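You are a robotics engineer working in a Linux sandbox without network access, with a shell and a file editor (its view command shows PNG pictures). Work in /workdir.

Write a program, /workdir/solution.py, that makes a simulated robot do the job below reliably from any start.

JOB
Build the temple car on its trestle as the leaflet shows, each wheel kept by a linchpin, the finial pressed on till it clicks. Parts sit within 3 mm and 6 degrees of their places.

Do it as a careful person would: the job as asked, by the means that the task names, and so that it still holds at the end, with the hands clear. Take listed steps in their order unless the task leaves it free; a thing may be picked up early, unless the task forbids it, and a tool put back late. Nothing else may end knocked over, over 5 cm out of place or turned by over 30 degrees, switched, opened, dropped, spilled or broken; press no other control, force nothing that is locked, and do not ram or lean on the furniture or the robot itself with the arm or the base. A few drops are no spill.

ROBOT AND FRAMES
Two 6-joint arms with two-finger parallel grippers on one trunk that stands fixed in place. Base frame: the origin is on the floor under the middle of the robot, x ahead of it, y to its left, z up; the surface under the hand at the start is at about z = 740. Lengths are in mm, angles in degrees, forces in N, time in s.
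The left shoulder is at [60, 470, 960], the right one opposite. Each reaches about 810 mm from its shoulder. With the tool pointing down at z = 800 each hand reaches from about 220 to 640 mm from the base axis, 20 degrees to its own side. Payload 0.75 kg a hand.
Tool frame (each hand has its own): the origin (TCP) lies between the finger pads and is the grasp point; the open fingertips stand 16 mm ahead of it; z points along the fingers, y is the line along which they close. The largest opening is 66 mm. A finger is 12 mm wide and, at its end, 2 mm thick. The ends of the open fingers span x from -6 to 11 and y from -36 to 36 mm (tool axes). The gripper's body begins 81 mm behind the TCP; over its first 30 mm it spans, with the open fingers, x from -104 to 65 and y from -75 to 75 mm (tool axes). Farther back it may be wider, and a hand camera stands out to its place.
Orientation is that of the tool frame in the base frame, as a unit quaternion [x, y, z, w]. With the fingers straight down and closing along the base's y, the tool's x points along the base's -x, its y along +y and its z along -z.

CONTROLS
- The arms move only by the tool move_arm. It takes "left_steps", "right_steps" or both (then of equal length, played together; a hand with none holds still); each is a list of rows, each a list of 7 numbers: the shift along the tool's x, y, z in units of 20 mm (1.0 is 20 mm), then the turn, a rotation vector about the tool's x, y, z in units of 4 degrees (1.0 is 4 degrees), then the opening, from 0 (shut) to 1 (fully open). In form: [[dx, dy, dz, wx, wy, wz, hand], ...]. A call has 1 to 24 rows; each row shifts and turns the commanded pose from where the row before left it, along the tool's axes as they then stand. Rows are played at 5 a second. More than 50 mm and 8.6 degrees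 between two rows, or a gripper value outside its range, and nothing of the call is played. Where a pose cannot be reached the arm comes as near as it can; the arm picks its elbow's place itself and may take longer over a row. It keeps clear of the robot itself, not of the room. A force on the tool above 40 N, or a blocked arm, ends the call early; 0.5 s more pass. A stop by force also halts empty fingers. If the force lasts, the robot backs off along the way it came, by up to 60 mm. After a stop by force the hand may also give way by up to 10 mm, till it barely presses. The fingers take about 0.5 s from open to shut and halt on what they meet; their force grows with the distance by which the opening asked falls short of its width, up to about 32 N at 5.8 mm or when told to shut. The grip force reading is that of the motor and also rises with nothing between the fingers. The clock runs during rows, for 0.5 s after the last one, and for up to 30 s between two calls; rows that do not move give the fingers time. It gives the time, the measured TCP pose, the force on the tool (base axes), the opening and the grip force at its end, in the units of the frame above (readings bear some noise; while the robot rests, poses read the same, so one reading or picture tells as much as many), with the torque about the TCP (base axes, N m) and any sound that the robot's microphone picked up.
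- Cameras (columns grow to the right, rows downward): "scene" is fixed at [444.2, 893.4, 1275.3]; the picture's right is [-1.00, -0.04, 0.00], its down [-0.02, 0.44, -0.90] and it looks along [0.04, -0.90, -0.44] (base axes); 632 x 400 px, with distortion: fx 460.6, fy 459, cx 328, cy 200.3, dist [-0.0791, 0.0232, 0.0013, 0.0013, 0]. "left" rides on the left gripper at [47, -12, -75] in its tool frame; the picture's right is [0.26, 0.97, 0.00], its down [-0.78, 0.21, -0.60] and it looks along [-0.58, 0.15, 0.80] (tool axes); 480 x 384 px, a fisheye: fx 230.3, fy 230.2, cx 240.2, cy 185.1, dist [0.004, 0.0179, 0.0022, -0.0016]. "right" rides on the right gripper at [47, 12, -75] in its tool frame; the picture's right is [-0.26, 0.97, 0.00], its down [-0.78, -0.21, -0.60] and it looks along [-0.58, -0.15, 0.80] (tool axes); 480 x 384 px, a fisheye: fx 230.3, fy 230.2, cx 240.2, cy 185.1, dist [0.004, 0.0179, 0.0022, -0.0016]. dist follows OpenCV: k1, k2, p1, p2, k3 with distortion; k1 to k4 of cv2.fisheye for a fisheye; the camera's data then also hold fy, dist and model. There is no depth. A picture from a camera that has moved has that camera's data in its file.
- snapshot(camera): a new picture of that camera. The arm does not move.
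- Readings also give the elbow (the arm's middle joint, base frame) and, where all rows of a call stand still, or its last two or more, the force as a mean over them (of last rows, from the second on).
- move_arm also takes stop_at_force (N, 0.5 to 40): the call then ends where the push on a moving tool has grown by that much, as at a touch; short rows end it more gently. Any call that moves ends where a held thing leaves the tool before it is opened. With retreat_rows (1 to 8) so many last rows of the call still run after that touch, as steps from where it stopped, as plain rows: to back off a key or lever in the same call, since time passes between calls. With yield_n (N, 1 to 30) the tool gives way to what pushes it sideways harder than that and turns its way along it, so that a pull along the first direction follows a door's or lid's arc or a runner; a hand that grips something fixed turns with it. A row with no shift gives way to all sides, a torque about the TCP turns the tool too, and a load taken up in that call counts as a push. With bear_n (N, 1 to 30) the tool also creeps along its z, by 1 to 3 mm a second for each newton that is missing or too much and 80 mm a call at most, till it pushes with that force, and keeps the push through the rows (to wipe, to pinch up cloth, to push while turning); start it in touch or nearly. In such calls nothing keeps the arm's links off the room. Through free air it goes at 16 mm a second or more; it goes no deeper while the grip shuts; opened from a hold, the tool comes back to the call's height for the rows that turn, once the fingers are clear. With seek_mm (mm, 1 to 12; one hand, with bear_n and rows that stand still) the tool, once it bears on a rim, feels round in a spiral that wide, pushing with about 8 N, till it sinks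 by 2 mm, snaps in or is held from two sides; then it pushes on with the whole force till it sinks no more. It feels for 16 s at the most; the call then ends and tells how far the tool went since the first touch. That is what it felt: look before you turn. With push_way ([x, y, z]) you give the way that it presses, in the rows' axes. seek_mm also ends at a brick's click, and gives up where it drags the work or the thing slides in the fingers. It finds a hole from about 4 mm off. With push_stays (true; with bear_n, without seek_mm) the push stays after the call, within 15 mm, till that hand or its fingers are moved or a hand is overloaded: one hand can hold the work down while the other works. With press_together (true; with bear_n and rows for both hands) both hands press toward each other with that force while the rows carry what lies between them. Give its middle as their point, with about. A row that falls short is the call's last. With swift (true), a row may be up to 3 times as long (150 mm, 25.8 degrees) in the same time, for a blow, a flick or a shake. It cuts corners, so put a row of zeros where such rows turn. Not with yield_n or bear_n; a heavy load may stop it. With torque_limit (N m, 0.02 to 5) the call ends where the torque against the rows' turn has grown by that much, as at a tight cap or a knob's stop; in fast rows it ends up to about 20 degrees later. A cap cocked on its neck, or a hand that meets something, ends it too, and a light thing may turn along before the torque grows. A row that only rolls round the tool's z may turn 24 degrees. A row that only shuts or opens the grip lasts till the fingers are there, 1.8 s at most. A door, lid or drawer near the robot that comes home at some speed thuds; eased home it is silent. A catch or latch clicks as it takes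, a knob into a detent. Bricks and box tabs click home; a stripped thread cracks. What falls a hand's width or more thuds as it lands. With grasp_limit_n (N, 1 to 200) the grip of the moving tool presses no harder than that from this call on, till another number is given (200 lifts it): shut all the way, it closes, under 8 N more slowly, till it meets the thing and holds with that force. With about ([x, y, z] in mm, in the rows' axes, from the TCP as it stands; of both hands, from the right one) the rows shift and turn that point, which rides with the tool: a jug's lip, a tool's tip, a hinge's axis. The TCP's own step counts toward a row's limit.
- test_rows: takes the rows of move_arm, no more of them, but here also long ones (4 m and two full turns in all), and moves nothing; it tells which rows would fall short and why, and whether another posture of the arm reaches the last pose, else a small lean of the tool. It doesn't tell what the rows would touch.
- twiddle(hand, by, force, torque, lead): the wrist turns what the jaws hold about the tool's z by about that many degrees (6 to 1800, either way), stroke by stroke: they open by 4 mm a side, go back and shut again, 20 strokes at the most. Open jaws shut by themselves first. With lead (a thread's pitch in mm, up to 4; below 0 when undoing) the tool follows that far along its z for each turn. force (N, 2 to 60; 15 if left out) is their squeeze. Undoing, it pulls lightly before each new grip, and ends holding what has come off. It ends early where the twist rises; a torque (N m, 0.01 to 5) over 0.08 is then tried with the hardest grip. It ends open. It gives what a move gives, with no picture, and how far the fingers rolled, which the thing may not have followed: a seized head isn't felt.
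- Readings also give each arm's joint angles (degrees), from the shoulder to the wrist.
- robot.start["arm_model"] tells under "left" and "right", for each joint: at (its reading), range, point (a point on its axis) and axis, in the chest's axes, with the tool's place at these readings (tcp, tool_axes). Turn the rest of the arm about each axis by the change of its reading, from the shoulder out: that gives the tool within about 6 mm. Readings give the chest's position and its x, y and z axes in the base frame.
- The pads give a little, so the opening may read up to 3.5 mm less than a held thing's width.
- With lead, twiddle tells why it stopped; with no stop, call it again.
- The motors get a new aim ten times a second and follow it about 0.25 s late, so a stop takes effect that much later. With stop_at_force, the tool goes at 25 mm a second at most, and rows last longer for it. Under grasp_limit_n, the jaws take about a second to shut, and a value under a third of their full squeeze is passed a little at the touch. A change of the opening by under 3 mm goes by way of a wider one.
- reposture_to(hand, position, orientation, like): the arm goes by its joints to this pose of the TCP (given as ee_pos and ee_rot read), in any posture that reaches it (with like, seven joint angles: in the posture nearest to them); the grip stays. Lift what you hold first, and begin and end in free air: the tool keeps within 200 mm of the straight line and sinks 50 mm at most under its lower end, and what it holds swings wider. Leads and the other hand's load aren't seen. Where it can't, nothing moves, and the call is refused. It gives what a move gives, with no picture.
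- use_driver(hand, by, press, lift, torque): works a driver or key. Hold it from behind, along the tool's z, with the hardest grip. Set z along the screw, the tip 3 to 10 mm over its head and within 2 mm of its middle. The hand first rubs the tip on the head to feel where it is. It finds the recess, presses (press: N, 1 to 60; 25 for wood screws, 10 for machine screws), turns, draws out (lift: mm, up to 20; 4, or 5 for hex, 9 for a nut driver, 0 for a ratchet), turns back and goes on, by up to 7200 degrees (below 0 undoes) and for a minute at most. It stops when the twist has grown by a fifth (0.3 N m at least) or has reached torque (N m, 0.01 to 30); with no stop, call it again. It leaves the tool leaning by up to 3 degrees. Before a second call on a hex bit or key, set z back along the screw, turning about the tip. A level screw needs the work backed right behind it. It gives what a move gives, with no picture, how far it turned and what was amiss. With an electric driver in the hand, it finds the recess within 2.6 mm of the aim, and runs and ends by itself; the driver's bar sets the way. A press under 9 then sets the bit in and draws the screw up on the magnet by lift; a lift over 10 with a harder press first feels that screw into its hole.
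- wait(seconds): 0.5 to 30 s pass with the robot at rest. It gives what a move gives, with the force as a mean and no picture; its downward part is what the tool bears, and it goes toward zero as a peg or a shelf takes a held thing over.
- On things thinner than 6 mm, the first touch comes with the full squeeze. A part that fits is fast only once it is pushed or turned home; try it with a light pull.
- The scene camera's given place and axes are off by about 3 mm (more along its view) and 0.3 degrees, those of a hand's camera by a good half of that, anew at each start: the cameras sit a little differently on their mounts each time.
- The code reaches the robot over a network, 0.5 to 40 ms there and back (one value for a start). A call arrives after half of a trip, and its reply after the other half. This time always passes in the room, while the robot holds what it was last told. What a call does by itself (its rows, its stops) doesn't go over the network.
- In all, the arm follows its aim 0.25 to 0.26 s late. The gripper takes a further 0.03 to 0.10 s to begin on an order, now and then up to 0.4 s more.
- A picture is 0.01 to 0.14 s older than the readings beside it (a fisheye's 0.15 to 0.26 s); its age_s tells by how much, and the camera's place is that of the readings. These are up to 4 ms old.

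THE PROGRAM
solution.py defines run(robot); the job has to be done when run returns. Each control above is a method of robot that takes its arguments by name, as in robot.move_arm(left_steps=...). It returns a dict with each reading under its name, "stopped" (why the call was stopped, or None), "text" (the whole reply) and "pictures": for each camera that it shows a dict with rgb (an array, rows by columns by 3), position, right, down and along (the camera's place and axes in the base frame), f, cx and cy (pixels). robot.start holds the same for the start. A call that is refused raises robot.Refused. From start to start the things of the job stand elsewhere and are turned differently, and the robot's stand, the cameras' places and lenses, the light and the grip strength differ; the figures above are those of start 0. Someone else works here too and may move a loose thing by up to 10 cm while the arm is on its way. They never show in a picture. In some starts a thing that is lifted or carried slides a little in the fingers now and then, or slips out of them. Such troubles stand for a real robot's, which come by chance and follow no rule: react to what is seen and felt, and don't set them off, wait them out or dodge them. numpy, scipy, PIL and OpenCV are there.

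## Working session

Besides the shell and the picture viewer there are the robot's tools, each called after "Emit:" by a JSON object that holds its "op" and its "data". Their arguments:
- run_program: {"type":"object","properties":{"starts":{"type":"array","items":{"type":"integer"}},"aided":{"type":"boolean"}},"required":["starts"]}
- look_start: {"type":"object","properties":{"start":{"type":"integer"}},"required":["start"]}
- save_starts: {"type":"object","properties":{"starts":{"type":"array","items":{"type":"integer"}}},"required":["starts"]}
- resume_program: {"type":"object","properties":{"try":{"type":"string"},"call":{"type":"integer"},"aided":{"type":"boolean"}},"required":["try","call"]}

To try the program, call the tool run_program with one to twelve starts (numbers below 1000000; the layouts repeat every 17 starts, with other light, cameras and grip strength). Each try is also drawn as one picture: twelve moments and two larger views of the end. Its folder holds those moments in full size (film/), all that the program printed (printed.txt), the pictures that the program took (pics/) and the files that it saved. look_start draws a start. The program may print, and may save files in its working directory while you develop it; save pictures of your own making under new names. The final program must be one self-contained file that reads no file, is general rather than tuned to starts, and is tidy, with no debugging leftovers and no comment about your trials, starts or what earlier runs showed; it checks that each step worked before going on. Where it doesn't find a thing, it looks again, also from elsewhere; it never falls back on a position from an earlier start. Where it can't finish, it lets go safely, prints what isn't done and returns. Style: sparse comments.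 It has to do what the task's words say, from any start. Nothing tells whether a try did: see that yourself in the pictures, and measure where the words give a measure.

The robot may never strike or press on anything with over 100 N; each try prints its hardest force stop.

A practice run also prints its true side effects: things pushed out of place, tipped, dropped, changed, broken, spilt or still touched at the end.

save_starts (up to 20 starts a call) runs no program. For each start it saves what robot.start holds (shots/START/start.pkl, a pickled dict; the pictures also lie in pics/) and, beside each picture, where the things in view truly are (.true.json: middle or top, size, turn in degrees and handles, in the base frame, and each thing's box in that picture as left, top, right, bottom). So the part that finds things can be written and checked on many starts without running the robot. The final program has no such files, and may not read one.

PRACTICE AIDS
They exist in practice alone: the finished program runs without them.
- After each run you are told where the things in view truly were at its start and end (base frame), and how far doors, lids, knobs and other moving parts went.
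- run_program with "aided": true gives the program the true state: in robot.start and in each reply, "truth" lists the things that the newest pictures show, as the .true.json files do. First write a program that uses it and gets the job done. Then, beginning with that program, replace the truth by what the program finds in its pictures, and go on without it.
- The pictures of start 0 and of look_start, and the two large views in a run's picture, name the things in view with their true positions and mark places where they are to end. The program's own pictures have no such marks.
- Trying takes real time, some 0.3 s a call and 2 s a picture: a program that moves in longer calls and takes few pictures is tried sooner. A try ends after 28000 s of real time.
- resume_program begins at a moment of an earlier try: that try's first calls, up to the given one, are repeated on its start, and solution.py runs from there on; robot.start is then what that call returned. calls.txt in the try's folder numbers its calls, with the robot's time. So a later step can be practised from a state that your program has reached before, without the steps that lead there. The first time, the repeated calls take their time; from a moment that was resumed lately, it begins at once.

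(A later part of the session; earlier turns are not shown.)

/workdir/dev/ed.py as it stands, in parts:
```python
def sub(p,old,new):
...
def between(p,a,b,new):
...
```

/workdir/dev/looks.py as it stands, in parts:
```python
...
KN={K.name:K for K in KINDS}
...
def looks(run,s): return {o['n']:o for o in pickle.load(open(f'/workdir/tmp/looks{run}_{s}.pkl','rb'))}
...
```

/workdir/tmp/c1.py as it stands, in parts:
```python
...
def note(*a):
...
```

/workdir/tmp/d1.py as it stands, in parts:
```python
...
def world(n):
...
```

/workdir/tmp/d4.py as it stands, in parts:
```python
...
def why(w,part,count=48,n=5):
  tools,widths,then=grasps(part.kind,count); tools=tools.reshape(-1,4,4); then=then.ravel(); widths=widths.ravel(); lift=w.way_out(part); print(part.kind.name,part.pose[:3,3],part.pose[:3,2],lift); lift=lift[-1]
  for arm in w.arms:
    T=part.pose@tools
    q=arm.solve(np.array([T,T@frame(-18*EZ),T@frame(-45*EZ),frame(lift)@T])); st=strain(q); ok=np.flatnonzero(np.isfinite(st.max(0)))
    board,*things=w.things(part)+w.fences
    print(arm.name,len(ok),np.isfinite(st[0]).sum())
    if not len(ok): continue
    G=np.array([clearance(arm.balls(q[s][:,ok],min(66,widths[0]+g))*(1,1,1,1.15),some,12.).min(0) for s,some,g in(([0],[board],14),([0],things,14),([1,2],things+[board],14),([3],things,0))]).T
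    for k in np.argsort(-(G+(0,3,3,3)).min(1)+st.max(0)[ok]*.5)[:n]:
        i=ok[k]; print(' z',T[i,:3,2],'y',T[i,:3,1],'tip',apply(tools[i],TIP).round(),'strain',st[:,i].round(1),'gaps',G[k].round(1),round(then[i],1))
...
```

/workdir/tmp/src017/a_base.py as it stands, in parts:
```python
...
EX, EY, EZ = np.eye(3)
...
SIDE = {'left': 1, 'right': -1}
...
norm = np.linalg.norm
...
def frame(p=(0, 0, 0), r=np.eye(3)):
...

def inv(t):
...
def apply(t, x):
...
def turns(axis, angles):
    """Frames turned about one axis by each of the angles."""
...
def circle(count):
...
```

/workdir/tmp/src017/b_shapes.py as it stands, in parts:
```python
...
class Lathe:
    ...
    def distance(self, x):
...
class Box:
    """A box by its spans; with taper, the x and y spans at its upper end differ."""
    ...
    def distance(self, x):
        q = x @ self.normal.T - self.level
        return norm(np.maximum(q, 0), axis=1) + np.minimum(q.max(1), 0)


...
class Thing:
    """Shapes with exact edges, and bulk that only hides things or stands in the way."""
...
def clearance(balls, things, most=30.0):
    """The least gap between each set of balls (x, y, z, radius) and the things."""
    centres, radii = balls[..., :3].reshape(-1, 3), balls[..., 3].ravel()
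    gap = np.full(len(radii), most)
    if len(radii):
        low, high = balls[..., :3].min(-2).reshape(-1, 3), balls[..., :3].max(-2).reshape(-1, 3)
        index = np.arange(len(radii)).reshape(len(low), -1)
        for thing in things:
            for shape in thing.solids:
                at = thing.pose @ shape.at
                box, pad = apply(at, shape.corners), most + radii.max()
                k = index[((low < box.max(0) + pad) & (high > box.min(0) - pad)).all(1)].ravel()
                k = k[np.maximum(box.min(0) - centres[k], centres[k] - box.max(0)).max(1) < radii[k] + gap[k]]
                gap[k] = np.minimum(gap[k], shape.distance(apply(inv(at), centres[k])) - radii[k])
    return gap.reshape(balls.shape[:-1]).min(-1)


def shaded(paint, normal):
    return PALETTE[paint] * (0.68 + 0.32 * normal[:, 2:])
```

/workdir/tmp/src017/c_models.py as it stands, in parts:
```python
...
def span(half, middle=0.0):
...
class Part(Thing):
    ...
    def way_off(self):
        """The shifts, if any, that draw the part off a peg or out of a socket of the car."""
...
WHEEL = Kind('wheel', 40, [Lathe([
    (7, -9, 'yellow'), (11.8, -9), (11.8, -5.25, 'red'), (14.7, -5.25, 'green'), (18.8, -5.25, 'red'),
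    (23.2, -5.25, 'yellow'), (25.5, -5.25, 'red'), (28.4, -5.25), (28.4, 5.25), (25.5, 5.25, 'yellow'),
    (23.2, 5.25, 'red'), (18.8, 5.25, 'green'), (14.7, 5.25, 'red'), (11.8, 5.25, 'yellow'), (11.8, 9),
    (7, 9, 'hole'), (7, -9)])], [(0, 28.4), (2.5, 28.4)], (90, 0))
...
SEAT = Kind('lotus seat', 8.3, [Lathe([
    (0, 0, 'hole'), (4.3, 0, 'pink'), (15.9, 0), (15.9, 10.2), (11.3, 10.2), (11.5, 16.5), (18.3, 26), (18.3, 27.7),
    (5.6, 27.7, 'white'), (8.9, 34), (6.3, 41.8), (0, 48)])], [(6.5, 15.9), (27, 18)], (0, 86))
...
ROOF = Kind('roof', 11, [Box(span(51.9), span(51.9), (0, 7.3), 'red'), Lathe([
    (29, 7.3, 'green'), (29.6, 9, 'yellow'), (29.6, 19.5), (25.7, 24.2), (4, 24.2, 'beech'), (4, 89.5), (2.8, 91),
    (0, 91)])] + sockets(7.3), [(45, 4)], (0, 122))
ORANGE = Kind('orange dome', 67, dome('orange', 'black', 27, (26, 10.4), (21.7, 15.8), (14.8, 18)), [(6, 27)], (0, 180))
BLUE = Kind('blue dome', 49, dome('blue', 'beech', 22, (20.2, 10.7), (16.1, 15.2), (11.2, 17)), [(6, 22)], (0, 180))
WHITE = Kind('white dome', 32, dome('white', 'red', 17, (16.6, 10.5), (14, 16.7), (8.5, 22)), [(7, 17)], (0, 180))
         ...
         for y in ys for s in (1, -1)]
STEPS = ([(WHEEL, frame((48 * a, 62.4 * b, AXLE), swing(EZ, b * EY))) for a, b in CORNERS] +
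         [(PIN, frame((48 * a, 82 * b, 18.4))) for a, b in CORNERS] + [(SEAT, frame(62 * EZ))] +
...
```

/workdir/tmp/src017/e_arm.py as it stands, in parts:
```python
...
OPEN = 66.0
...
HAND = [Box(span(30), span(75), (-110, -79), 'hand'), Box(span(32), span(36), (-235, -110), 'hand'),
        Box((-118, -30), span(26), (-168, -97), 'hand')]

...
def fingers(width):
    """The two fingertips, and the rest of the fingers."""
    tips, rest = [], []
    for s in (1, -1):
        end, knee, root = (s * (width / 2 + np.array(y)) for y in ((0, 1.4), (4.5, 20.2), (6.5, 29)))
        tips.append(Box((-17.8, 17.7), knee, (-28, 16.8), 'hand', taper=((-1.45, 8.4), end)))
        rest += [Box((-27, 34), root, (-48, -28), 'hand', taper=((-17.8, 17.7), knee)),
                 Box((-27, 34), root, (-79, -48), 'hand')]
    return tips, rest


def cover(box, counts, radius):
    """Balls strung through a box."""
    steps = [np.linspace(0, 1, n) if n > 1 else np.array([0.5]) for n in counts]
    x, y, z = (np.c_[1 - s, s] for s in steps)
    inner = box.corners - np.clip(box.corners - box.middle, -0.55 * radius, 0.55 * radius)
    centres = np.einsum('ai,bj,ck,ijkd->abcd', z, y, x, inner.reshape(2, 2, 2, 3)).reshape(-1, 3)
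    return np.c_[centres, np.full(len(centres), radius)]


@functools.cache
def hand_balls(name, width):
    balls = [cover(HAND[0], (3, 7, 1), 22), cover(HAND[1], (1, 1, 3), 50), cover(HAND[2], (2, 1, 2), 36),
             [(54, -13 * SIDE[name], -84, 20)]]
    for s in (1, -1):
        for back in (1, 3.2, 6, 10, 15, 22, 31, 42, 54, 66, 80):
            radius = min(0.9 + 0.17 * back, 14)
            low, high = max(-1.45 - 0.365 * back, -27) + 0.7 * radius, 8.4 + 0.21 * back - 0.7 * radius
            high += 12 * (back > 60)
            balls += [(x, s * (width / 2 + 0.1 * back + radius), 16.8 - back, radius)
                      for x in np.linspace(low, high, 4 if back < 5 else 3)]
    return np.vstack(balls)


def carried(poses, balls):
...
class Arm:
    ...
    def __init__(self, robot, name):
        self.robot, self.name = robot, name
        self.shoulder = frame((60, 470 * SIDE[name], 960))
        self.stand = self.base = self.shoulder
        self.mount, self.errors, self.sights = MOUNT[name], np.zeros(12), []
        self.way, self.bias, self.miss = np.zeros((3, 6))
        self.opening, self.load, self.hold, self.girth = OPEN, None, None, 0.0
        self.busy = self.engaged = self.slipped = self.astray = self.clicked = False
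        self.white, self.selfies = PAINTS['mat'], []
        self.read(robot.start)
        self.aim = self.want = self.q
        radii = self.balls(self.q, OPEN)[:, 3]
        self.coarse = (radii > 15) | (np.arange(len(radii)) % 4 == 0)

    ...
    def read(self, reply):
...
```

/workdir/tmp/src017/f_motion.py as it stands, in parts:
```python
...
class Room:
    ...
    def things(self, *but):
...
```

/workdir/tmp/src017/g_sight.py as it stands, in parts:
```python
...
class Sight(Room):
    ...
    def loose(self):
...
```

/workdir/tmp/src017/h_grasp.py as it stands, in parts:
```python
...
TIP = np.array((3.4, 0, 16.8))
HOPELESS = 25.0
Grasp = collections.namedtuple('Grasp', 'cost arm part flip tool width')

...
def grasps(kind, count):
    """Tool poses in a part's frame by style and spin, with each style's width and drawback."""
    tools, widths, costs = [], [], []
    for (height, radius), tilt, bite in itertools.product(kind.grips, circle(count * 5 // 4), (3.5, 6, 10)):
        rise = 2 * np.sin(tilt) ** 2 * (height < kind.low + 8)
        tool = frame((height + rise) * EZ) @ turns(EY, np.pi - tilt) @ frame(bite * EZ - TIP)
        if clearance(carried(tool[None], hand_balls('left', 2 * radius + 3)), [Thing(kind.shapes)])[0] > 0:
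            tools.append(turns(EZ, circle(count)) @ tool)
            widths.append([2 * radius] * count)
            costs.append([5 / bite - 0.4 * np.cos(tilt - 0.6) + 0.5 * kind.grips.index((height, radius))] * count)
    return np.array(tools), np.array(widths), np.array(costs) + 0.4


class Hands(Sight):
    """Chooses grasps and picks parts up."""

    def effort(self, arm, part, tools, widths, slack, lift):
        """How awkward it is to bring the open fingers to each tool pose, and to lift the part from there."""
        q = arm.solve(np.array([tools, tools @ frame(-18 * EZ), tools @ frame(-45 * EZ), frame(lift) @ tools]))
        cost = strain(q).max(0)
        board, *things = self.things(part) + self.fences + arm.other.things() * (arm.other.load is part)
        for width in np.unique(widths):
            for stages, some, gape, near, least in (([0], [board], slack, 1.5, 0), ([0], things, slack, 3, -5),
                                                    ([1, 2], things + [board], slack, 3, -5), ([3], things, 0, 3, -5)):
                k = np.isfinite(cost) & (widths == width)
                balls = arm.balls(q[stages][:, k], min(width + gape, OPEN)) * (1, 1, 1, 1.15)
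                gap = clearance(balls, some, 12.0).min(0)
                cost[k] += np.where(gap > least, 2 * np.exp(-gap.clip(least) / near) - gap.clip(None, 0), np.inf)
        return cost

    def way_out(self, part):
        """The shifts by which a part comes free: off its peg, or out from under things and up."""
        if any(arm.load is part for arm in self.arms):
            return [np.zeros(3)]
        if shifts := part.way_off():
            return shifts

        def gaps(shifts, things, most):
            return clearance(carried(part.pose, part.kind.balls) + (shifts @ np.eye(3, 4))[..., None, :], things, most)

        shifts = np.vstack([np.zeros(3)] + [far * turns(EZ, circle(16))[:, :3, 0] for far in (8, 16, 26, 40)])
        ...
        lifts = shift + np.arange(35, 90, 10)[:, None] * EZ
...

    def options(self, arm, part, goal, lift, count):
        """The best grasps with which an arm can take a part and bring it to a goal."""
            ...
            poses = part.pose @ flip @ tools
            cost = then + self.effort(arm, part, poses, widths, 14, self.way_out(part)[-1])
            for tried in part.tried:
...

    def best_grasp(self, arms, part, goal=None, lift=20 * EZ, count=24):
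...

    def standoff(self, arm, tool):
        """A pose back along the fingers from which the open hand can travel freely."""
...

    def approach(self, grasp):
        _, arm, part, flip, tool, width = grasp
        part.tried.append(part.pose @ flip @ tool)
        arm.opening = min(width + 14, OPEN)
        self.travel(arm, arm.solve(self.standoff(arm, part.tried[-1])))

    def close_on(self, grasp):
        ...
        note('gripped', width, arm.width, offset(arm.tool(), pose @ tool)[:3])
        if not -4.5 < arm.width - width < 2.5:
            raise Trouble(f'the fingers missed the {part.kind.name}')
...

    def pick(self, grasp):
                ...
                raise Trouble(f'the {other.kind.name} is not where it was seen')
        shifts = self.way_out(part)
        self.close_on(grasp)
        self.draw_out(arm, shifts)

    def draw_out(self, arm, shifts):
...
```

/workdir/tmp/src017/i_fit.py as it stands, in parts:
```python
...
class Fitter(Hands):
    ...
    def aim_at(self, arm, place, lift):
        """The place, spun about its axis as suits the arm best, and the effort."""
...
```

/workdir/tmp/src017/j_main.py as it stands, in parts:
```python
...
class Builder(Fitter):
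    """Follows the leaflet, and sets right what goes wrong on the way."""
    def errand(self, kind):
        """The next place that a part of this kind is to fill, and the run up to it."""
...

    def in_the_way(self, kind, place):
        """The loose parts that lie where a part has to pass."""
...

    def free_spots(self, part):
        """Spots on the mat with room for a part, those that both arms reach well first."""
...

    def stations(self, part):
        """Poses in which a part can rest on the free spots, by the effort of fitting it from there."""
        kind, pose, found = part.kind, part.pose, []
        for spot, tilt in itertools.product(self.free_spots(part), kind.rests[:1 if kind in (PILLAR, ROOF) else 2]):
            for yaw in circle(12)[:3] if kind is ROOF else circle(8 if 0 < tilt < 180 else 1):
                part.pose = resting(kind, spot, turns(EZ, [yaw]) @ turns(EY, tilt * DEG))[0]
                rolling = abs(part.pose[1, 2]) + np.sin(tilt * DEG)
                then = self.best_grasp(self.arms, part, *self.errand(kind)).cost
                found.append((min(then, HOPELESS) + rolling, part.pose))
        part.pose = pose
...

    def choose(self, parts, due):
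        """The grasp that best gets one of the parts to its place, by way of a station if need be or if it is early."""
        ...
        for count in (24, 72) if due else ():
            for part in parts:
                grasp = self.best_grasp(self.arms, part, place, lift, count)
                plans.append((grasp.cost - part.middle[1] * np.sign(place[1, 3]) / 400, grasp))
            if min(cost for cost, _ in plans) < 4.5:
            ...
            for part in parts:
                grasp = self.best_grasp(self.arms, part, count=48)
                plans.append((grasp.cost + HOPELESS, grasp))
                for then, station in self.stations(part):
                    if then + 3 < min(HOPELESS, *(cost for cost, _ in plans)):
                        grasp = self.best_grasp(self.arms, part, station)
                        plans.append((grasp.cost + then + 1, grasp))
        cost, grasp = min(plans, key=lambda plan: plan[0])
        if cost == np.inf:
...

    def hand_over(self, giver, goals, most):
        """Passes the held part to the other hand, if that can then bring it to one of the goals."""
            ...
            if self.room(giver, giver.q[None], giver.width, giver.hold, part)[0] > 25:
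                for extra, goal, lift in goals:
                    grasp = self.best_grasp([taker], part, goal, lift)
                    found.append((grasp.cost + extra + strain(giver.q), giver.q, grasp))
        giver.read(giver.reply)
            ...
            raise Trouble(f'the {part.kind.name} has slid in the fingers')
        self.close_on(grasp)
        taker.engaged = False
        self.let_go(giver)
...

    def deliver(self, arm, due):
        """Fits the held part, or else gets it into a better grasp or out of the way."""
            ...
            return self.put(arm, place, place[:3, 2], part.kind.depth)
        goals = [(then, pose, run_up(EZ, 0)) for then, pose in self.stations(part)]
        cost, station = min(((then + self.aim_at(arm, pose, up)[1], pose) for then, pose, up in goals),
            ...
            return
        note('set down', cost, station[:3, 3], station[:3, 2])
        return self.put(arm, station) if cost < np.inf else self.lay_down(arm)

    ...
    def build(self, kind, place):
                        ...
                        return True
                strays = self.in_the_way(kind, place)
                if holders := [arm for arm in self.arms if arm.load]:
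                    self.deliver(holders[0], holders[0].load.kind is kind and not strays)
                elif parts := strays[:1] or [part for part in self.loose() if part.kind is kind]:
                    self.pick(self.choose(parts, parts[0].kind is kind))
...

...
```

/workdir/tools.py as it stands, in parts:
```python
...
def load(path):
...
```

View /workdir/tmp/hand.png

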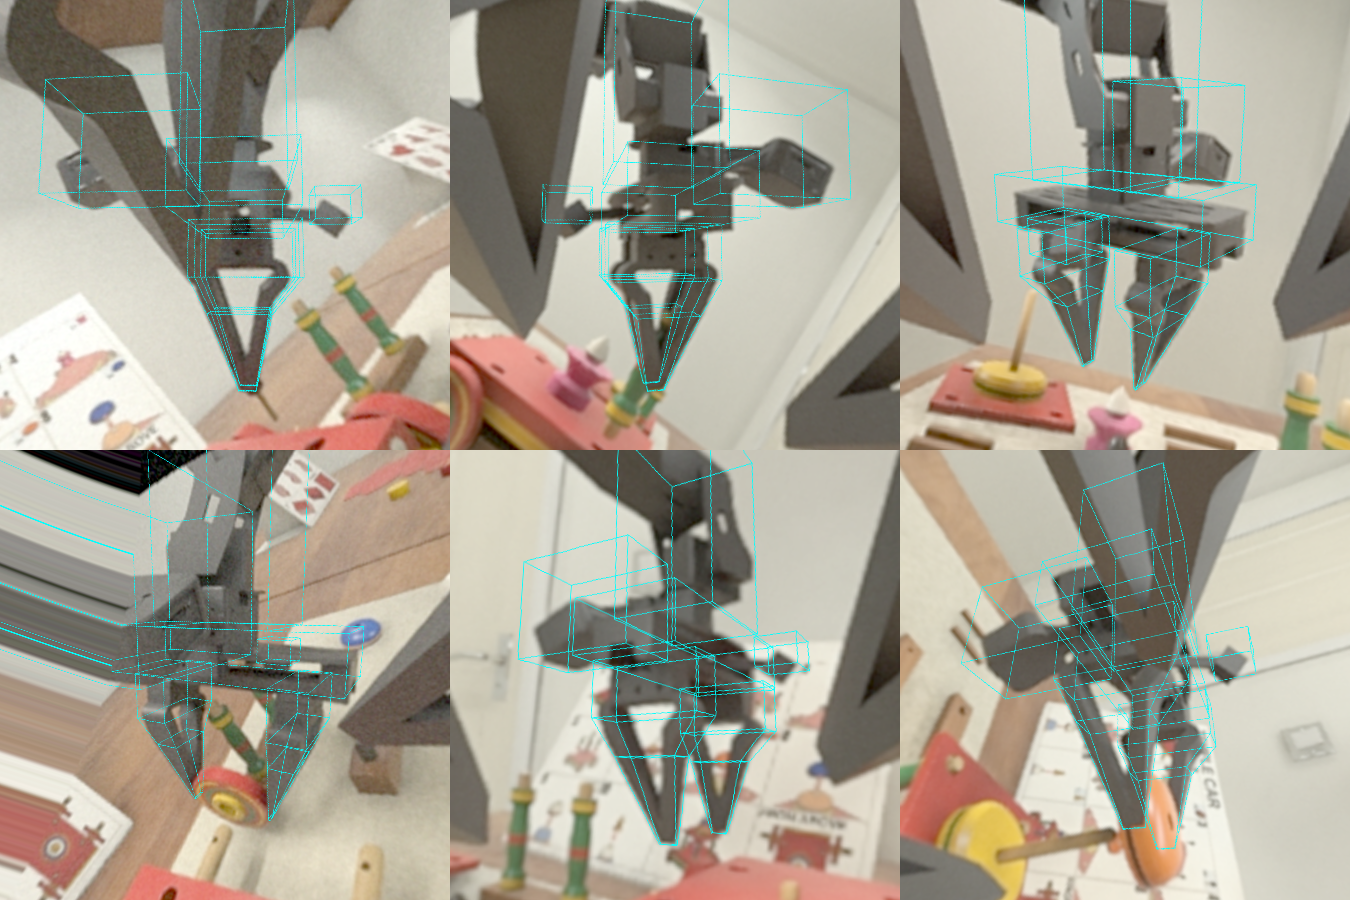

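```bash
cd /workdir && cat > tmp/e1.py <<'EOF'
exec(open('/workdir/dev/ed.py').read())
between('e_arm.py',"def cover(box","    for s in (1, -1):\n        for back",'''@functools.cache
def hand_balls(name, width):
    """Balls that cover the gripper, its wrist and what is mounted on it."""
    balls = [(x, y, -93, 16) for x in (-17, 20) for y in np.linspace(-62, 62, 8)]
    balls += [(0, y, -108, 30) for y in (-45, 45)] + [(0, 0, z, 46) for z in (-128, -170, -212)]
    balls += [(-86, -10, -116, 26), (-86, 10, -116, 26), (-52, 0, -114, 25), (51, -13 * SIDE[name], -83, 15)]
''')
sub('e_arm.py',"                      for x in np.linspace(low, high, 4 if back < 5 else 3)]\n    return np.vstack(balls)","                      for x in np.linspace(low, high, 4 if back < 5 else 3)]\n    return np.array(balls)")
sub('e_arm.py',"high += 12 * (back > 60)","high += 8 * (back == 66)")
sub('e_arm.py',"max(-1.45 - 0.365 * back, -27)","max(-1.45 - 0.365 * back, -24)")
sub('e_arm.py',"Box((-118, -30), span(26), (-168, -97), 'hand')","Box((-112, -30), span(25), (-142, -92), 'hand')")
sub('e_arm.py',"(radii > 15)","(radii > 14.5)")
sub('h_grasp.py',"""slack, 3, -5),
                                                    ([1, 2], things + [board], slack, 3, -5), ([3], things, 0, 3, -5)):""","""slack, 3, -4),
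                                                    ([1, 2], things + [board], slack, 3, -4), ([3], things, 0, 3, -4)):""")
EOF
python tmp/e1.py
cat >> dev/looks.py <<'EOF'
def state(run,s,n=None):
    """the builder as it stood at a look"""
    L=looks(run,s); o=L[max(k for k in L if n is None or k<=n)]; w=Builder(_R); w.fences=[w.leaflet]; w.parts=[]; w.trunk.pose=o['trunk']
    for a,x in zip(w.arms,o['arms']): a.q,a.errors,a.base,a.mount=x
    for k,pose,placed,held in o['parts']:
        p=Part(KN[k],pose); p.fitted=placed; w.parts.append(p)
    return w
def of(w,K): return [p for p in w.parts if p.kind is K and not p.fitted][0]
EOF
cat > tmp/d6.py <<'EOF'
import sys; sys.argv.append('x'); exec(open('/workdir/tmp/d4.py').read()); exec(open('/workdir/dev/looks.py').read().split('\n',1)[1])
CASES=[(world(30),ORANGE),(world(28),SEAT),(state('017','35'),SEAT),(state('017','41'),ORANGE),(state('017','42'),BLUE),(state('017','42'),WHITE)]
if len(sys.argv)==2:
  for w,K in CASES: why(w,of(w,K),n=2)
EOF
python tmp/d6.py
```

```text
orange dome [ 48.86 -96.2   -0.01] [-0. -0.  1.] [array([0., 0., 3.]), array([40.,  0.,  3.]), array([40.,  0., 35.])]
left 74 205
 z [ 0.73 -0.35 -0.59] y [0.44 0.9  0.  ] tip [ 3. -1.  5.] strain [1.1 0.9 0.7 2. ] gaps [ -6.8 -23.9 -19.2 -11.5] 1.5
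 z [ 0.73 -0.35 -0.59] y [0.44 0.9  0.  ] tip [ 4. -2.  4.] strain [1.2 0.9 0.7 4.1] gaps [ -8.2 -23.3 -20.7 -12.9] 0.9
right 593 837
 z [ 0.19  0.56 -0.81] y [-0.95  0.32 -0.  ] tip [1. 2. 4.] strain [0.4 0.3 0.2 0.8] gaps [  0.7 -10.   -3.3   4.7] 1.4
 z [ 0.19  0.56 -0.81] y [ 0.95 -0.32  0.  ] tip [1. 2. 4.] strain [0.4 0.3 0.2 0.7] gaps [  0.7  -9.   -6.8 -10. ] 1.7
lotus seat [120.92 162.35  -3.  ] [ 1.   -0.01  0.07] [array([ 0.,  0., 35.])]
left 1873 1923
 z [ 0.37 -0.29 -0.88] y [ 0.03  0.95 -0.3 ] tip [ 3. -0. 28.] strain [0.4 0.3 0.2 0.3] gaps [ 4.6 -3.6 -0.9  4.4] 2.2
 z [ 0.37 -0.29 -0.88] y [ 0.03  0.95 -0.3 ] tip [ 6. -1. 29.] strain [0.4 0.3 0.2 0.3] gaps [ 2.4 -3.7 -1.8  3.2] 1.6
right 0 0
lotus seat [121.31 204.25  -3.45] [ 1.   -0.05  0.07] [array([ 0.,  0., 35.])]
left 2387 2428
 z [ 0.38  0.06 -0.92] y [0.04 1.   0.08] tip [ 3.  1. 28.] strain [0.5 0.3 0.2 0.4] gaps [ 9.2 -0.6 -1.7  5.9] 2.2
 z [ 0.38  0.06 -0.92] y [0.04 1.   0.08] tip [ 9.  2. 30.] strain [0.5 0.4 0.2 0.4] gaps [ 3.2  0.3 -1.7  4.8] 1.3
right 0 0
orange dome [  2.95 -91.19  -0.16] [-0. -0.  1.] [array([ 0.,  0., 35.])]
left 921 940
 z [ 0.02 -0.31 -0.95] y [-1.   -0.07 -0.  ] tip [-0. -2.  0.] strain [1.3 0.9 0.6 1.1] gaps [ -1.4 -12.7  -9.5   7.2] 1.0
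 z [ 0.02 -0.31 -0.95] y [-1.   -0.07 -0.  ] tip [-0. -1.  3.] strain [1.2 0.8 0.6 1.1] gaps [  1.  -13.5  -7.3   8.1] 1.6
right 725 740
 z [ 0.29  0.61 -0.74] y [ 0.9  -0.43  0.  ] tip [1. 2. 4.] strain [0.7 0.7 0.6 0.5] gaps [-3.  -6.2 -2.4  7.8] 1.7
 z [ 0.18  0.37 -0.91] y [ 0.9  -0.43  0.  ] tip [1. 1. 3.] strain [0.8 0.6 0.5 0.7] gaps [ 0.8 -6.8 -3.8  8.8] 1.6
blue dome [102.65 -98.97   1.21] [-0.12  0.01  0.99] [array([ 0.,  0., 35.])]
left 0 0
right 323 349
 z [ 0.53  0.25 -0.81] y [-0.51  0.85 -0.07] tip [1. 1. 3.] strain [1.1 0.6 0.4 0.8] gaps [ -0.2 -16.6  -5.    0.3] 1.4
 z [ 0.73  0.18 -0.66] y [-0.28  0.96 -0.04] tip [2. 1. 4.] strain [1.  0.8 0.8 0.7] gaps [  0.6 -16.1 -16.8 -16.2] 1.4
white dome [ 147.55 -286.94  -18.43] [-0. -0.  1.] [array([ 0.,  0., 35.])]
left 0 0
right 507 536
 z [ 0.5   0.06 -0.87] y [-0.11  0.99  0.  ] tip [ 2. -0.  4.] strain [0.6 0.5 0.3 0.5] gaps [ 1.4  2.2 -0.2 10.4] 1.4
 z [ 0.5  -0.07 -0.87] y [0.15 0.99 0.  ] tip [ 2. -1.  4.] strain [0.8 0.5 0.3 0.6] gaps [ 1.4  7.5  0.3 12. ] 1.4
```

```bash
cd /workdir && cat > tmp/e1.py <<'EOF'
exec(open('/workdir/dev/ed.py').read())
between('h_grasp.py',"    tools, widths, costs = [], [], []","class Hands",'''    tools, widths, costs = [], [], []
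    bites = [(3.5, 0), (6, 0), (10, 0)] + [(4, 0.22), (4, 0.45)] * (count > 24 and kind.grips[0][1] > 15)
    for (height, radius), tilt, (bite, aside) in itertools.product(kind.grips, circle(count * 5 // 4), bites):
        rise = 2 * np.sin(tilt) ** 2 * (height < kind.low + 8)
        grip = -aside * radius * np.sign(np.sin(tilt)), 0, height + rise
        tool = frame(grip) @ turns(EY, np.pi - tilt) @ frame(bite * EZ - TIP)
        if clearance(carried(tool[None], hand_balls('left', 2 * radius + 3)), [Thing(kind.shapes)])[0] > 0:
            tools.append(turns(EZ, circle(count)) @ tool)
            widths.append(2 * radius)
            costs.append(0.4 - 0.4 * np.cos(tilt - 0.6) + 5 / bite + 11 * aside + 0.5 * (height != kind.grips[0][0]))
    return np.array(tools), np.outer(widths, np.ones(count)), np.outer(costs, np.ones(count))


''')
sub('h_grasp.py',"poses, widths, 14, self.way_out","poses, widths, 11, self.way_out")
sub('h_grasp.py',"min(width + 14, OPEN)","min(width + 12, OPEN)")
sub('h_grasp.py',"-4.5 < arm.width - width < 2.5","-4 - width / 25 < arm.width - width < 2.5")
between('j_main.py',"    def in_the_way(self","    def free_spots",'''    def in_the_way(self, kind, margin=8):
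        """The loose parts that lie where the next part of a kind has to pass, the nearest first."""
        place = self.errand(kind)[0]
        path = [Thing(kind.shapes, pose=place @ frame(out * EZ)) for out in np.linspace(0, kind.depth + 7, 4)]
        gaps = {part: clearance(carried(part.pose[None], part.kind.balls), path, 99.0)[0] for part in self.loose()}
        return [part for part in sorted(gaps, key=gaps.get) if gaps[part] < margin]

    def cramped(self, kind):
        """Whether no hand has room at the next place of a kind."""
        place, lift = self.errand(kind)
        return all(self.effort(arm, Part(kind), place @ grasps(kind, n)[0], grasps(kind, n)[1], 6, lift).min() > 18
                   for n in (24, 72) for arm in self.arms)

''')
sub('j_main.py',"""                strays = self.in_the_way(kind, place)
                if holders := [arm for arm in self.arms if arm.load]:
                    self.deliver(holders[0], holders[0].load.kind is kind and not strays)
                elif parts := strays[:1] or""","""                holders = [arm for arm in self.arms if arm.load]
                strays = self.in_the_way(kind, 60 if not holders and self.cramped(kind) else 8)
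                if holders:
                    self.deliver(holders[0], holders[0].load.kind is kind and not strays)
                elif parts := strays[:1] or""")
sub('j_main.py',"def in_the_way(self, kind, margin=8)","def in_the_way(self, kind, margin)")
sub('j_main.py',"""                grasp = self.best_grasp(self.arms, part, count=48)
                plans.append((grasp.cost + HOPELESS, grasp))
                for then, station in self.stations(part):
                    if then + 3 < min(HOPELESS, *(cost for cost, _ in plans)):
                        grasp = self.best_grasp(self.arms, part, station)
                        plans.append((grasp.cost + then + 1, grasp))
""","""                easiest = self.best_grasp(self.arms, part, count=72)
                plans.append((easiest.cost + 15, easiest))
                for then, station in self.stations(part)[:12] if easiest.cost < np.inf else ():
                    if easiest.cost + then + 2 < min(cost for cost, _ in plans):
                        grasp = self.best_grasp(self.arms, part, station)
                        plans.append((grasp.cost + then + 1, grasp))
""")
sub('c_models.py',"62.4 * b","63.2 * b")
EOF
python tmp/e1.py
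cat > tmp/d7.py <<'EOF'
import sys; sys.argv.append('y'); exec(open('/workdir/tmp/d6.py').read())
for w,K in CASES[:4]:
    t=time.time()
    try: g=w.choose([of(w,K)],K is SEAT); print(apply(g.tool,TIP),(g.part.pose@g.tool)[:3,2],time.time()-t)
    except Trouble as e: print(e); why(w,of(w,K),72,2)
w=state('017','36',80); t=time.time(); print(w.cramped(WHEEL)); g=w.choose([p for p in w.loose() if p.kind is WHEEL],True);print(apply(g.tool,TIP),time.time()-t)
EOF
python tmp/d7.py; dev/log.sh 017 36 70 140 | grep -v -e dome -e finial -e stopped
```

```text
the orange dome is out of reach
orange dome [ 48.86 -96.2   -0.01] [-0. -0.  1.] [array([0., 0., 3.]), array([40.,  0.,  3.]), array([40.,  0., 35.])]
left 411 913
 z [ 0.55 -0.43 -0.72] y [0.62 0.78 0.  ] tip [-8.  5.  4.] strain [1.  0.9 1.  1.3] gaps [ -6.5 -20.1 -22.4  -1.8] 6.2
 z [ 0.58 -0.38 -0.72] y [0.55 0.84 0.  ] tip [-8.  5.  4.] strain [0.9 0.8 0.7 1.8] gaps [ -6.5 -20.1 -22.3  -5.4] 6.2
right 2314 3251
 z [ 0.17  0.5  -0.85] y [-0.95  0.32 -0.  ] tip [ -3. -10.   3.] strain [0.3 0.3 0.2 0.7] gaps [ 0.3 -5.1 -5.1  1.1] 6.2
 z [ 0.15  0.45 -0.88] y [ 0.95 -0.32  0.  ] tip [ -3. -10.   3.] strain [0.4 0.3 0.2 1. ] gaps [ 0.3 -5.5 -0.2  5. ] 6.4
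0 == lotus seat [0.0 0.0 62.0] left 9.17 24.17 tilt -96.00 [144.9 162.2 -1.3] 0.00
[ 0.48 -0.    8.9 ] [ 0.17 -0.18 -0.97] 60.31500220298767
0 == lotus seat [0.0 0.0 62.0] left 9.70 13.31 tilt 108.00 [145.2 203.1 -1.8] 0.00
[ 9.19  2.46 30.09] [ 0.38  0.06 -0.92] 65.7741219997406
0 == orange dome [0.0 0.0 154.3] right 16.54 31.54 tilt -44.00 [2.9 -91.2 8.8] 0.00
[-5.38 -7.68  4.09] [ 0.28  0.64 -0.72] 4.764521360397339
False
0 == wheel [48.0 63.2 31.8] left 1.55 1.26 tilt 72.00 [49.5 115.1 37.4] 0.00
[ 5.71  0.   -1.85] 2.6998889446258545
87 placed wheel [0.3 -0.6 0.2 -0.9 0.1 -0.1] 0.62
87 == wheel [48.0 -62.4 31.8] right 12.35 11.83 tilt -52.00 [-156.6 -207.0 28.7] 149.60
89 before grasp wheel [-0.8 0.1 0.3 -0.2 -0.6 0.0] 0.80 567.18
97 gripped 56.80 56.80 [1.0 0.6 0.1]
110   hold (0.44 0.39 0.40 0.40 0.22 0.22 0.08 0.03) [0.3 0.9 -0.3 -0.8 -0.1 -0.5]
138 placed wheel [0.0 0.8 -0.6 -0.4 1.0 -0.5] 0.54
138 == wheel [-48.0 62.4 31.8] left 1.35 1.10 tilt 72.00 [-193.5 99.9 28.1] 236.10
140 before grasp wheel [0.4 0.3 0.1 0.2 -1.5 -0.1] 0.80 143.28
The temple car is built.
calls 1127 min 42 cpu 241 MB 372
```

```bash
cd /workdir && cat > tmp/d7.py <<'EOF'
import sys; sys.argv.append('y'); exec(open('/workdir/tmp/d6.py').read())
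w,K=CASES[0]; w.way_out=lambda p:[np.array([-40.,-10,35])]; why(w,of(w,K),72,6)
import cProfile,pstats
w,K=CASES[2]; pr=cProfile.Profile(); pr.runcall(w.stations,of(w,K)); pstats.Stats(pr).sort_stats('tottime').print_stats(7)
EOF
OMP_NUM_THREADS=1 python tmp/d7.py | tail -24 | cut -c1-160
```

```text
 z [ 0.61 -0.33 -0.72] y [0.48 0.88 0.  ] tip [ 2. -1.  4.] strain [1.2 0.8 0.6 0.6] gaps [ -5.  -19.7 -15.7  -2.5] 1.4
 z [ 0.29 -0.57 -0.77] y [0.89 0.45 0.  ] tip [-2.  3.  4.] strain [1.5 0.7 0.5 0.5] gaps [ -1.7 -19.7 -19.1  -1.9] 3.7
right 3131 3251
 z [ 0.67  0.2  -0.72] y [-0.29  0.96  0.  ] tip [-9. -3.  4.] strain [0.6 0.5 0.5 0.5] gaps [-1.5 -4.7  0.1 12. ] 6.2
 z [ 0.51  0.15 -0.85] y [-0.29  0.96  0.  ] tip [-9. -3.  3.] strain [0.4 0.3 0.2 0.2] gaps [-1.6 -4.9  2.  12. ] 6.2
 z [ 0.57  0.17 -0.81] y [-0.29  0.96  0.  ] tip [-9. -3.  3.] strain [0.4 0.4 0.3 0.3] gaps [-1.3 -5.1  2.5 12. ] 6.2
 z [ 0.62  0.19 -0.76] y [-0.29  0.96  0.  ] tip [-9. -3.  4.] strain [0.5 0.4 0.4 0.4] gaps [-1.3 -5.   2.3 12. ] 6.2
 z [ 0.51  0.15 -0.85] y [ 0.29 -0.96 -0.  ] tip [-9. -3.  3.] strain [0.4 0.3 0.3 0.3] gaps [-1.8 -5.1  2.  12. ] 6.4
 z [ 0.17  0.5  -0.85] y [-0.95  0.32 -0.  ] tip [ -3. -10.   3.] strain [0.3 0.3 0.2 0.2] gaps [ 0.3 -5.1 -5.1 -2.3] 6.2
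         3008462 function calls (3007002 primitive calls) in 44.296 seconds

   Ordered by: internal time
   List reduced from 199 to 7 due to restriction <7>

   ncalls  tottime  percall  cumtime  percall filename:lineno(function)
   474437   21.615    0.000   21.615    0.000 {method 'reduce' of 'numpy.ufunc' objects}
     1477   18.468    0.013   41.943    0.028 /workdir/src/b_shapes.py:156(clearance)
    30338    0.495    0.000    0.559    0.000 /workdir/src/b_shapes.py:71(distance)
     9641    0.374    0.000    0.702    0.000 /workdir/src/a_base.py:71(turns)
   109442    0.346    0.000    0.369    0.000 /workdir/src/a_base.py:67(apply)
     3780    0.332    0.000    0.389    0.000 /workdir/src/e_arm.py:66(carried)
      144    0.236    0.002   43.218    0.300 /workdir/src/h_grasp.py:27(effort)
```

```bash
cd /workdir && cat > tmp/e1.py <<'EOF'
exec(open('/workdir/dev/ed.py').read())
between('b_shapes.py',"    centres, radii = balls[..., :3]","def shaded",'''    flat = balls.reshape(-1, 4)
    centres, reach = np.ascontiguousarray(flat[:, :3].T, np.float32), np.float32(flat[:, 3] + most)
    bounds, gap = np.vstack([centres - reach, -centres - reach]), np.full(len(flat), most)
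    extent = bounds.min(1, initial=np.inf)
    for thing in things:
        for shape in thing.solids:
            at = thing.pose @ shape.at
            box = np.float32(apply(at, shape.corners))
            box = np.concatenate([box.max(0), -box.min(0)])
            if (extent < box).all():
                k = np.flatnonzero((bounds < box[:, None]).all(0))
                gap[k] = np.minimum(gap[k], shape.distance(apply(inv(at), flat[k, :3])) - flat[k, 3])
    return gap.reshape(balls.shape[:-1]).min(-1)


''')
sub('b_shapes.py',"""        q = x @ self.normal.T - self.level
        return norm(np.maximum(q, 0), axis=1) + np.minimum(q.max(1), 0)""","""        q = self.normal @ x.T - self.level[:, None]
        return norm(np.maximum(q, 0), axis=0) + np.minimum(q.max(0), 0)""")
between('h_grasp.py',"    def options(self","    def standoff",'''    def styles(self, part, goal=None, lift=20 * EZ, count=24):
        """For each arm, the grasps with which it can bring a part to a goal, with their costs."""
        found, period = {}, count // 4 if part.kind is ROOF else 1
        for arm in self.arms:
            tools, widths, costs = grasps(part.kind, count)
            if goal is not None:
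                costs = costs + self.effort(arm, part, goal @ tools, widths, 6, lift)
                costs = np.tile(costs.reshape(len(tools), -1, period).min(1), count // period)
            found[arm] = [a[np.isfinite(costs)] for a in (tools, widths, costs)]
        return found

    def best_grasp(self, part, styles):
        """Which of these grasps suits the part best as it lies."""
        best = Grasp(np.inf, *6 * [None])
        for arm, flip, way in itertools.product(styles, part.kind.flips, self.ways_out(part)):
            tools, widths, costs = (a[styles[arm][2] < best.cost] for a in styles[arm])
            if len(tools) and not arm.load:
                poses = part.pose @ flip @ tools
                costs += self.effort(arm, part, poses, widths, 11, way[-1], arm.other.things() if arm.other.load else [])
                for tried in part.tried:
                    costs += 1.5 * np.exp(3 * ((poses * tried)[:, :3, :3].sum((1, 2)) - 3))
                if costs[k := costs.argmin()] < best.cost:
                    best = Grasp(costs[k], arm, part, flip, tools[k], widths[k], way)
        return best

''')
sub('h_grasp.py',"def effort(self, arm, part, tools, widths, slack, lift):","def effort(self, arm, part, tools, widths, slack, lift, extra=()):")
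sub('h_grasp.py',"self.things(part) + self.fences + arm.other.things() * (arm.other.load is part)","*self.things(part), *self.fences, *extra")
sub('h_grasp.py',"'cost arm part flip tool width'","'cost arm part flip tool width way'")
between('h_grasp.py',"    def way_out(self","    def styles",'''    def ways_out(self, part):
        """Series of shifts by which a part comes free: off its peg, or out from under things and up."""
        if any(arm.load is part for arm in self.arms):
            return [[np.zeros(3)]]
        if shifts := part.way_off():
            return [shifts]

        def gaps(shifts, things):
            return clearance(carried(part.pose, part.kind.balls) + (shifts @ np.eye(3, 4))[..., None, :], things, 4.0)

        shifts = np.vstack([np.zeros(3)] + [far * turns(EZ, circle(16))[:, :3, 0] for far in (8, 16, 26, 40)])
        path = np.array([s * shifts + z * EZ for s, z in ((0.3, 2), (0.6, 2), *((1, z) for z in range(4, 60, 5)))])
        costs, ways = ((4 - gaps(path, self.things(part)[1:])) ** 2 + norm(shifts, axis=1) / 25).sum(0), []
        for shift in shifts[costs.argsort()[:(costs < 1.3 * costs.min() + 0.1).sum()]]:
            if all(norm((shift - way[-1])[:2]) > 25 for way in ways):
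                lifts = shift + np.arange(35, 90, 10)[:, None] * EZ
                ways.append([3 * EZ, shift + 3 * EZ] * int(shift.any()) + [lifts[gaps(lifts, self.things(part)).argmax()]])
        return ways

''')
sub('h_grasp.py',"""        _, arm, part, flip, tool, width = grasp
        part.tried""","""        _, arm, part, flip, tool, width, _ = grasp
        part.tried""")
sub('h_grasp.py',"_, arm, part, flip, tool, width = grasp","_, arm, part, flip, tool, width, _ = grasp")
sub('h_grasp.py',"""        shifts = self.way_out(part)
        self.close_on(grasp)
        self.draw_out(arm, shifts)""","""        self.close_on(grasp)
        self.draw_out(arm, grasp.way)""")
between('j_main.py',"    def cramped(self","    def free_spots",'''    def cramped(self, kind):
        """Whether no hand has room at the next place of a kind."""
        return all((costs > 18).all() for count in (24, 72)
                   for _, _, costs in self.styles(Part(kind), *self.errand(kind), count).values())

''')
sub('j_main.py',"""        kind, pose, found = part.kind, part.pose, []
""","""        kind, pose, found = part.kind, part.pose, []
        styles = self.styles(part, *self.errand(kind), 36)
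""")
sub('j_main.py',"""                then = self.best_grasp(self.arms, part, *self.errand(kind)).cost
                found.append((min(then, HOPELESS) + rolling, part.pose))""","""                found.append((min(self.best_grasp(part, styles).cost, HOPELESS) + rolling, part.pose))""")
sub('j_main.py',"""            for part in parts:
                grasp = self.best_grasp(self.arms, part, place, lift, count)
""","""            styles = self.styles(parts[0], place, lift, count)
            for part in parts:
                grasp = self.best_grasp(part, styles)
""")
sub('j_main.py',"self.best_grasp(self.arms, part, count=72)","self.best_grasp(part, self.styles(part, count=72))")
sub('j_main.py',"self.best_grasp(self.arms, part, station)","self.best_grasp(part, self.styles(part, station))")
sub('j_main.py',"""                for extra, goal, lift in goals:
                    grasp = self.best_grasp([taker], part, goal, lift)
""","""                for extra, styles in goals:
                    grasp = self.best_grasp(part, styles)
""")
between('j_main.py',"        goals = [(then, pose","        note('set down'",'''        stations = self.stations(part)
        cost, station = min(((then + self.aim_at(arm, pose, 18 * EZ)[1], pose) for then, pose in stations),
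                            key=lambda plan: plan[0])
        if cost > 14:
            goals = [(stations[0][0], self.styles(part, stations[0][1]))] + [(0, self.styles(part, place, lift))] * due
            if self.hand_over(arm, goals, min(cost, HOPELESS)):
                return
''')
sub('../tmp/d4.py',"lift=w.way_out(part)","lift=w.ways_out(part)[-1]")
sub('../tmp/d4.py',"(([0],[board],14),([0],things,14),([1,2],things+[board],14)","(([0],[board],11),([0],things,11),([1,2],things+[board],11)")
EOF
python tmp/e1.py
cat > tmp/d7.py <<'EOF'
import sys; sys.argv.append('y'); exec(open('/workdir/tmp/d6.py').read())
for w,K in CASES[:4]:
    t=time.time()
    try: g=w.choose([of(w,K)],K is SEAT); print(apply(g.tool,TIP),(g.part.pose@g.tool)[:3,2],time.time()-t)
    except Trouble as e: print(e); why(w,of(w,K),72,3)
EOF
OMP_NUM_THREADS=1 python tmp/d7.py
```

```text
the orange dome is out of reach
orange dome [ 48.86 -96.2   -0.01] [-0. -0.  1.] [array([0., 0., 3.]), array([-28.28, -28.28,   3.  ]), array([-28.28, -28.28,  35.  ])]
left 823 913
 z [ 0.49 -0.32 -0.81] y [0.55 0.84 0.  ] tip [-8.  5.  3.] strain [1.4 0.7 0.4 1.2] gaps [ -3.6 -18.8 -17.    5.5] 6.2
 z [ 0.59 -0.25 -0.76] y [-0.4  -0.92 -0.  ] tip [-9.  3.  4.] strain [1.1 0.7 0.4 1. ] gaps [ -8.7 -19.8 -19.5   2.7] 6.5
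 z [ 0.24 -0.6  -0.77] y [0.93 0.37 0.  ] tip [-4.  9.  4.] strain [1.4 0.7 0.4 0.8] gaps [ -3.7 -19.7 -19.6   2.1] 6.2
right 3180 3251
 z [ 0.67  0.2  -0.72] y [-0.29  0.96  0.  ] tip [-9. -3.  4.] strain [0.6 0.5 0.5 0.5] gaps [-1.3 -4.3  0.2 12. ] 6.2
 z [ 0.51  0.15 -0.85] y [-0.29  0.96  0.  ] tip [-9. -3.  3.] strain [0.4 0.3 0.2 0.3] gaps [-1.5 -4.7  2.4 12. ] 6.2
 z [ 0.62  0.19 -0.76] y [-0.29  0.96  0.  ] tip [-9. -3.  4.] strain [0.5 0.4 0.4 0.5] gaps [-0.9 -4.6  2.8 12. ] 6.2
0 == lotus seat [0.0 0.0 62.0] left 9.17 24.17 tilt -96.00 [144.9 162.2 -1.3] 0.00
[ 0.48 -0.    8.9 ] [ 0.17 -0.18 -0.97] 4.88960599899292
0 == lotus seat [0.0 0.0 62.0] left 9.70 13.31 tilt 108.00 [145.2 203.1 -1.8] 0.00
[ 9.19  2.46 30.09] [ 0.38  0.06 -0.92] 4.843109846115112
0 == orange dome [0.0 0.0 154.3] right 16.54 31.54 tilt -44.00 [2.9 -91.2 8.8] 0.00
[-5.38 -7.68  4.09] [ 0.28  0.64 -0.72] 0.8550770282745361
```

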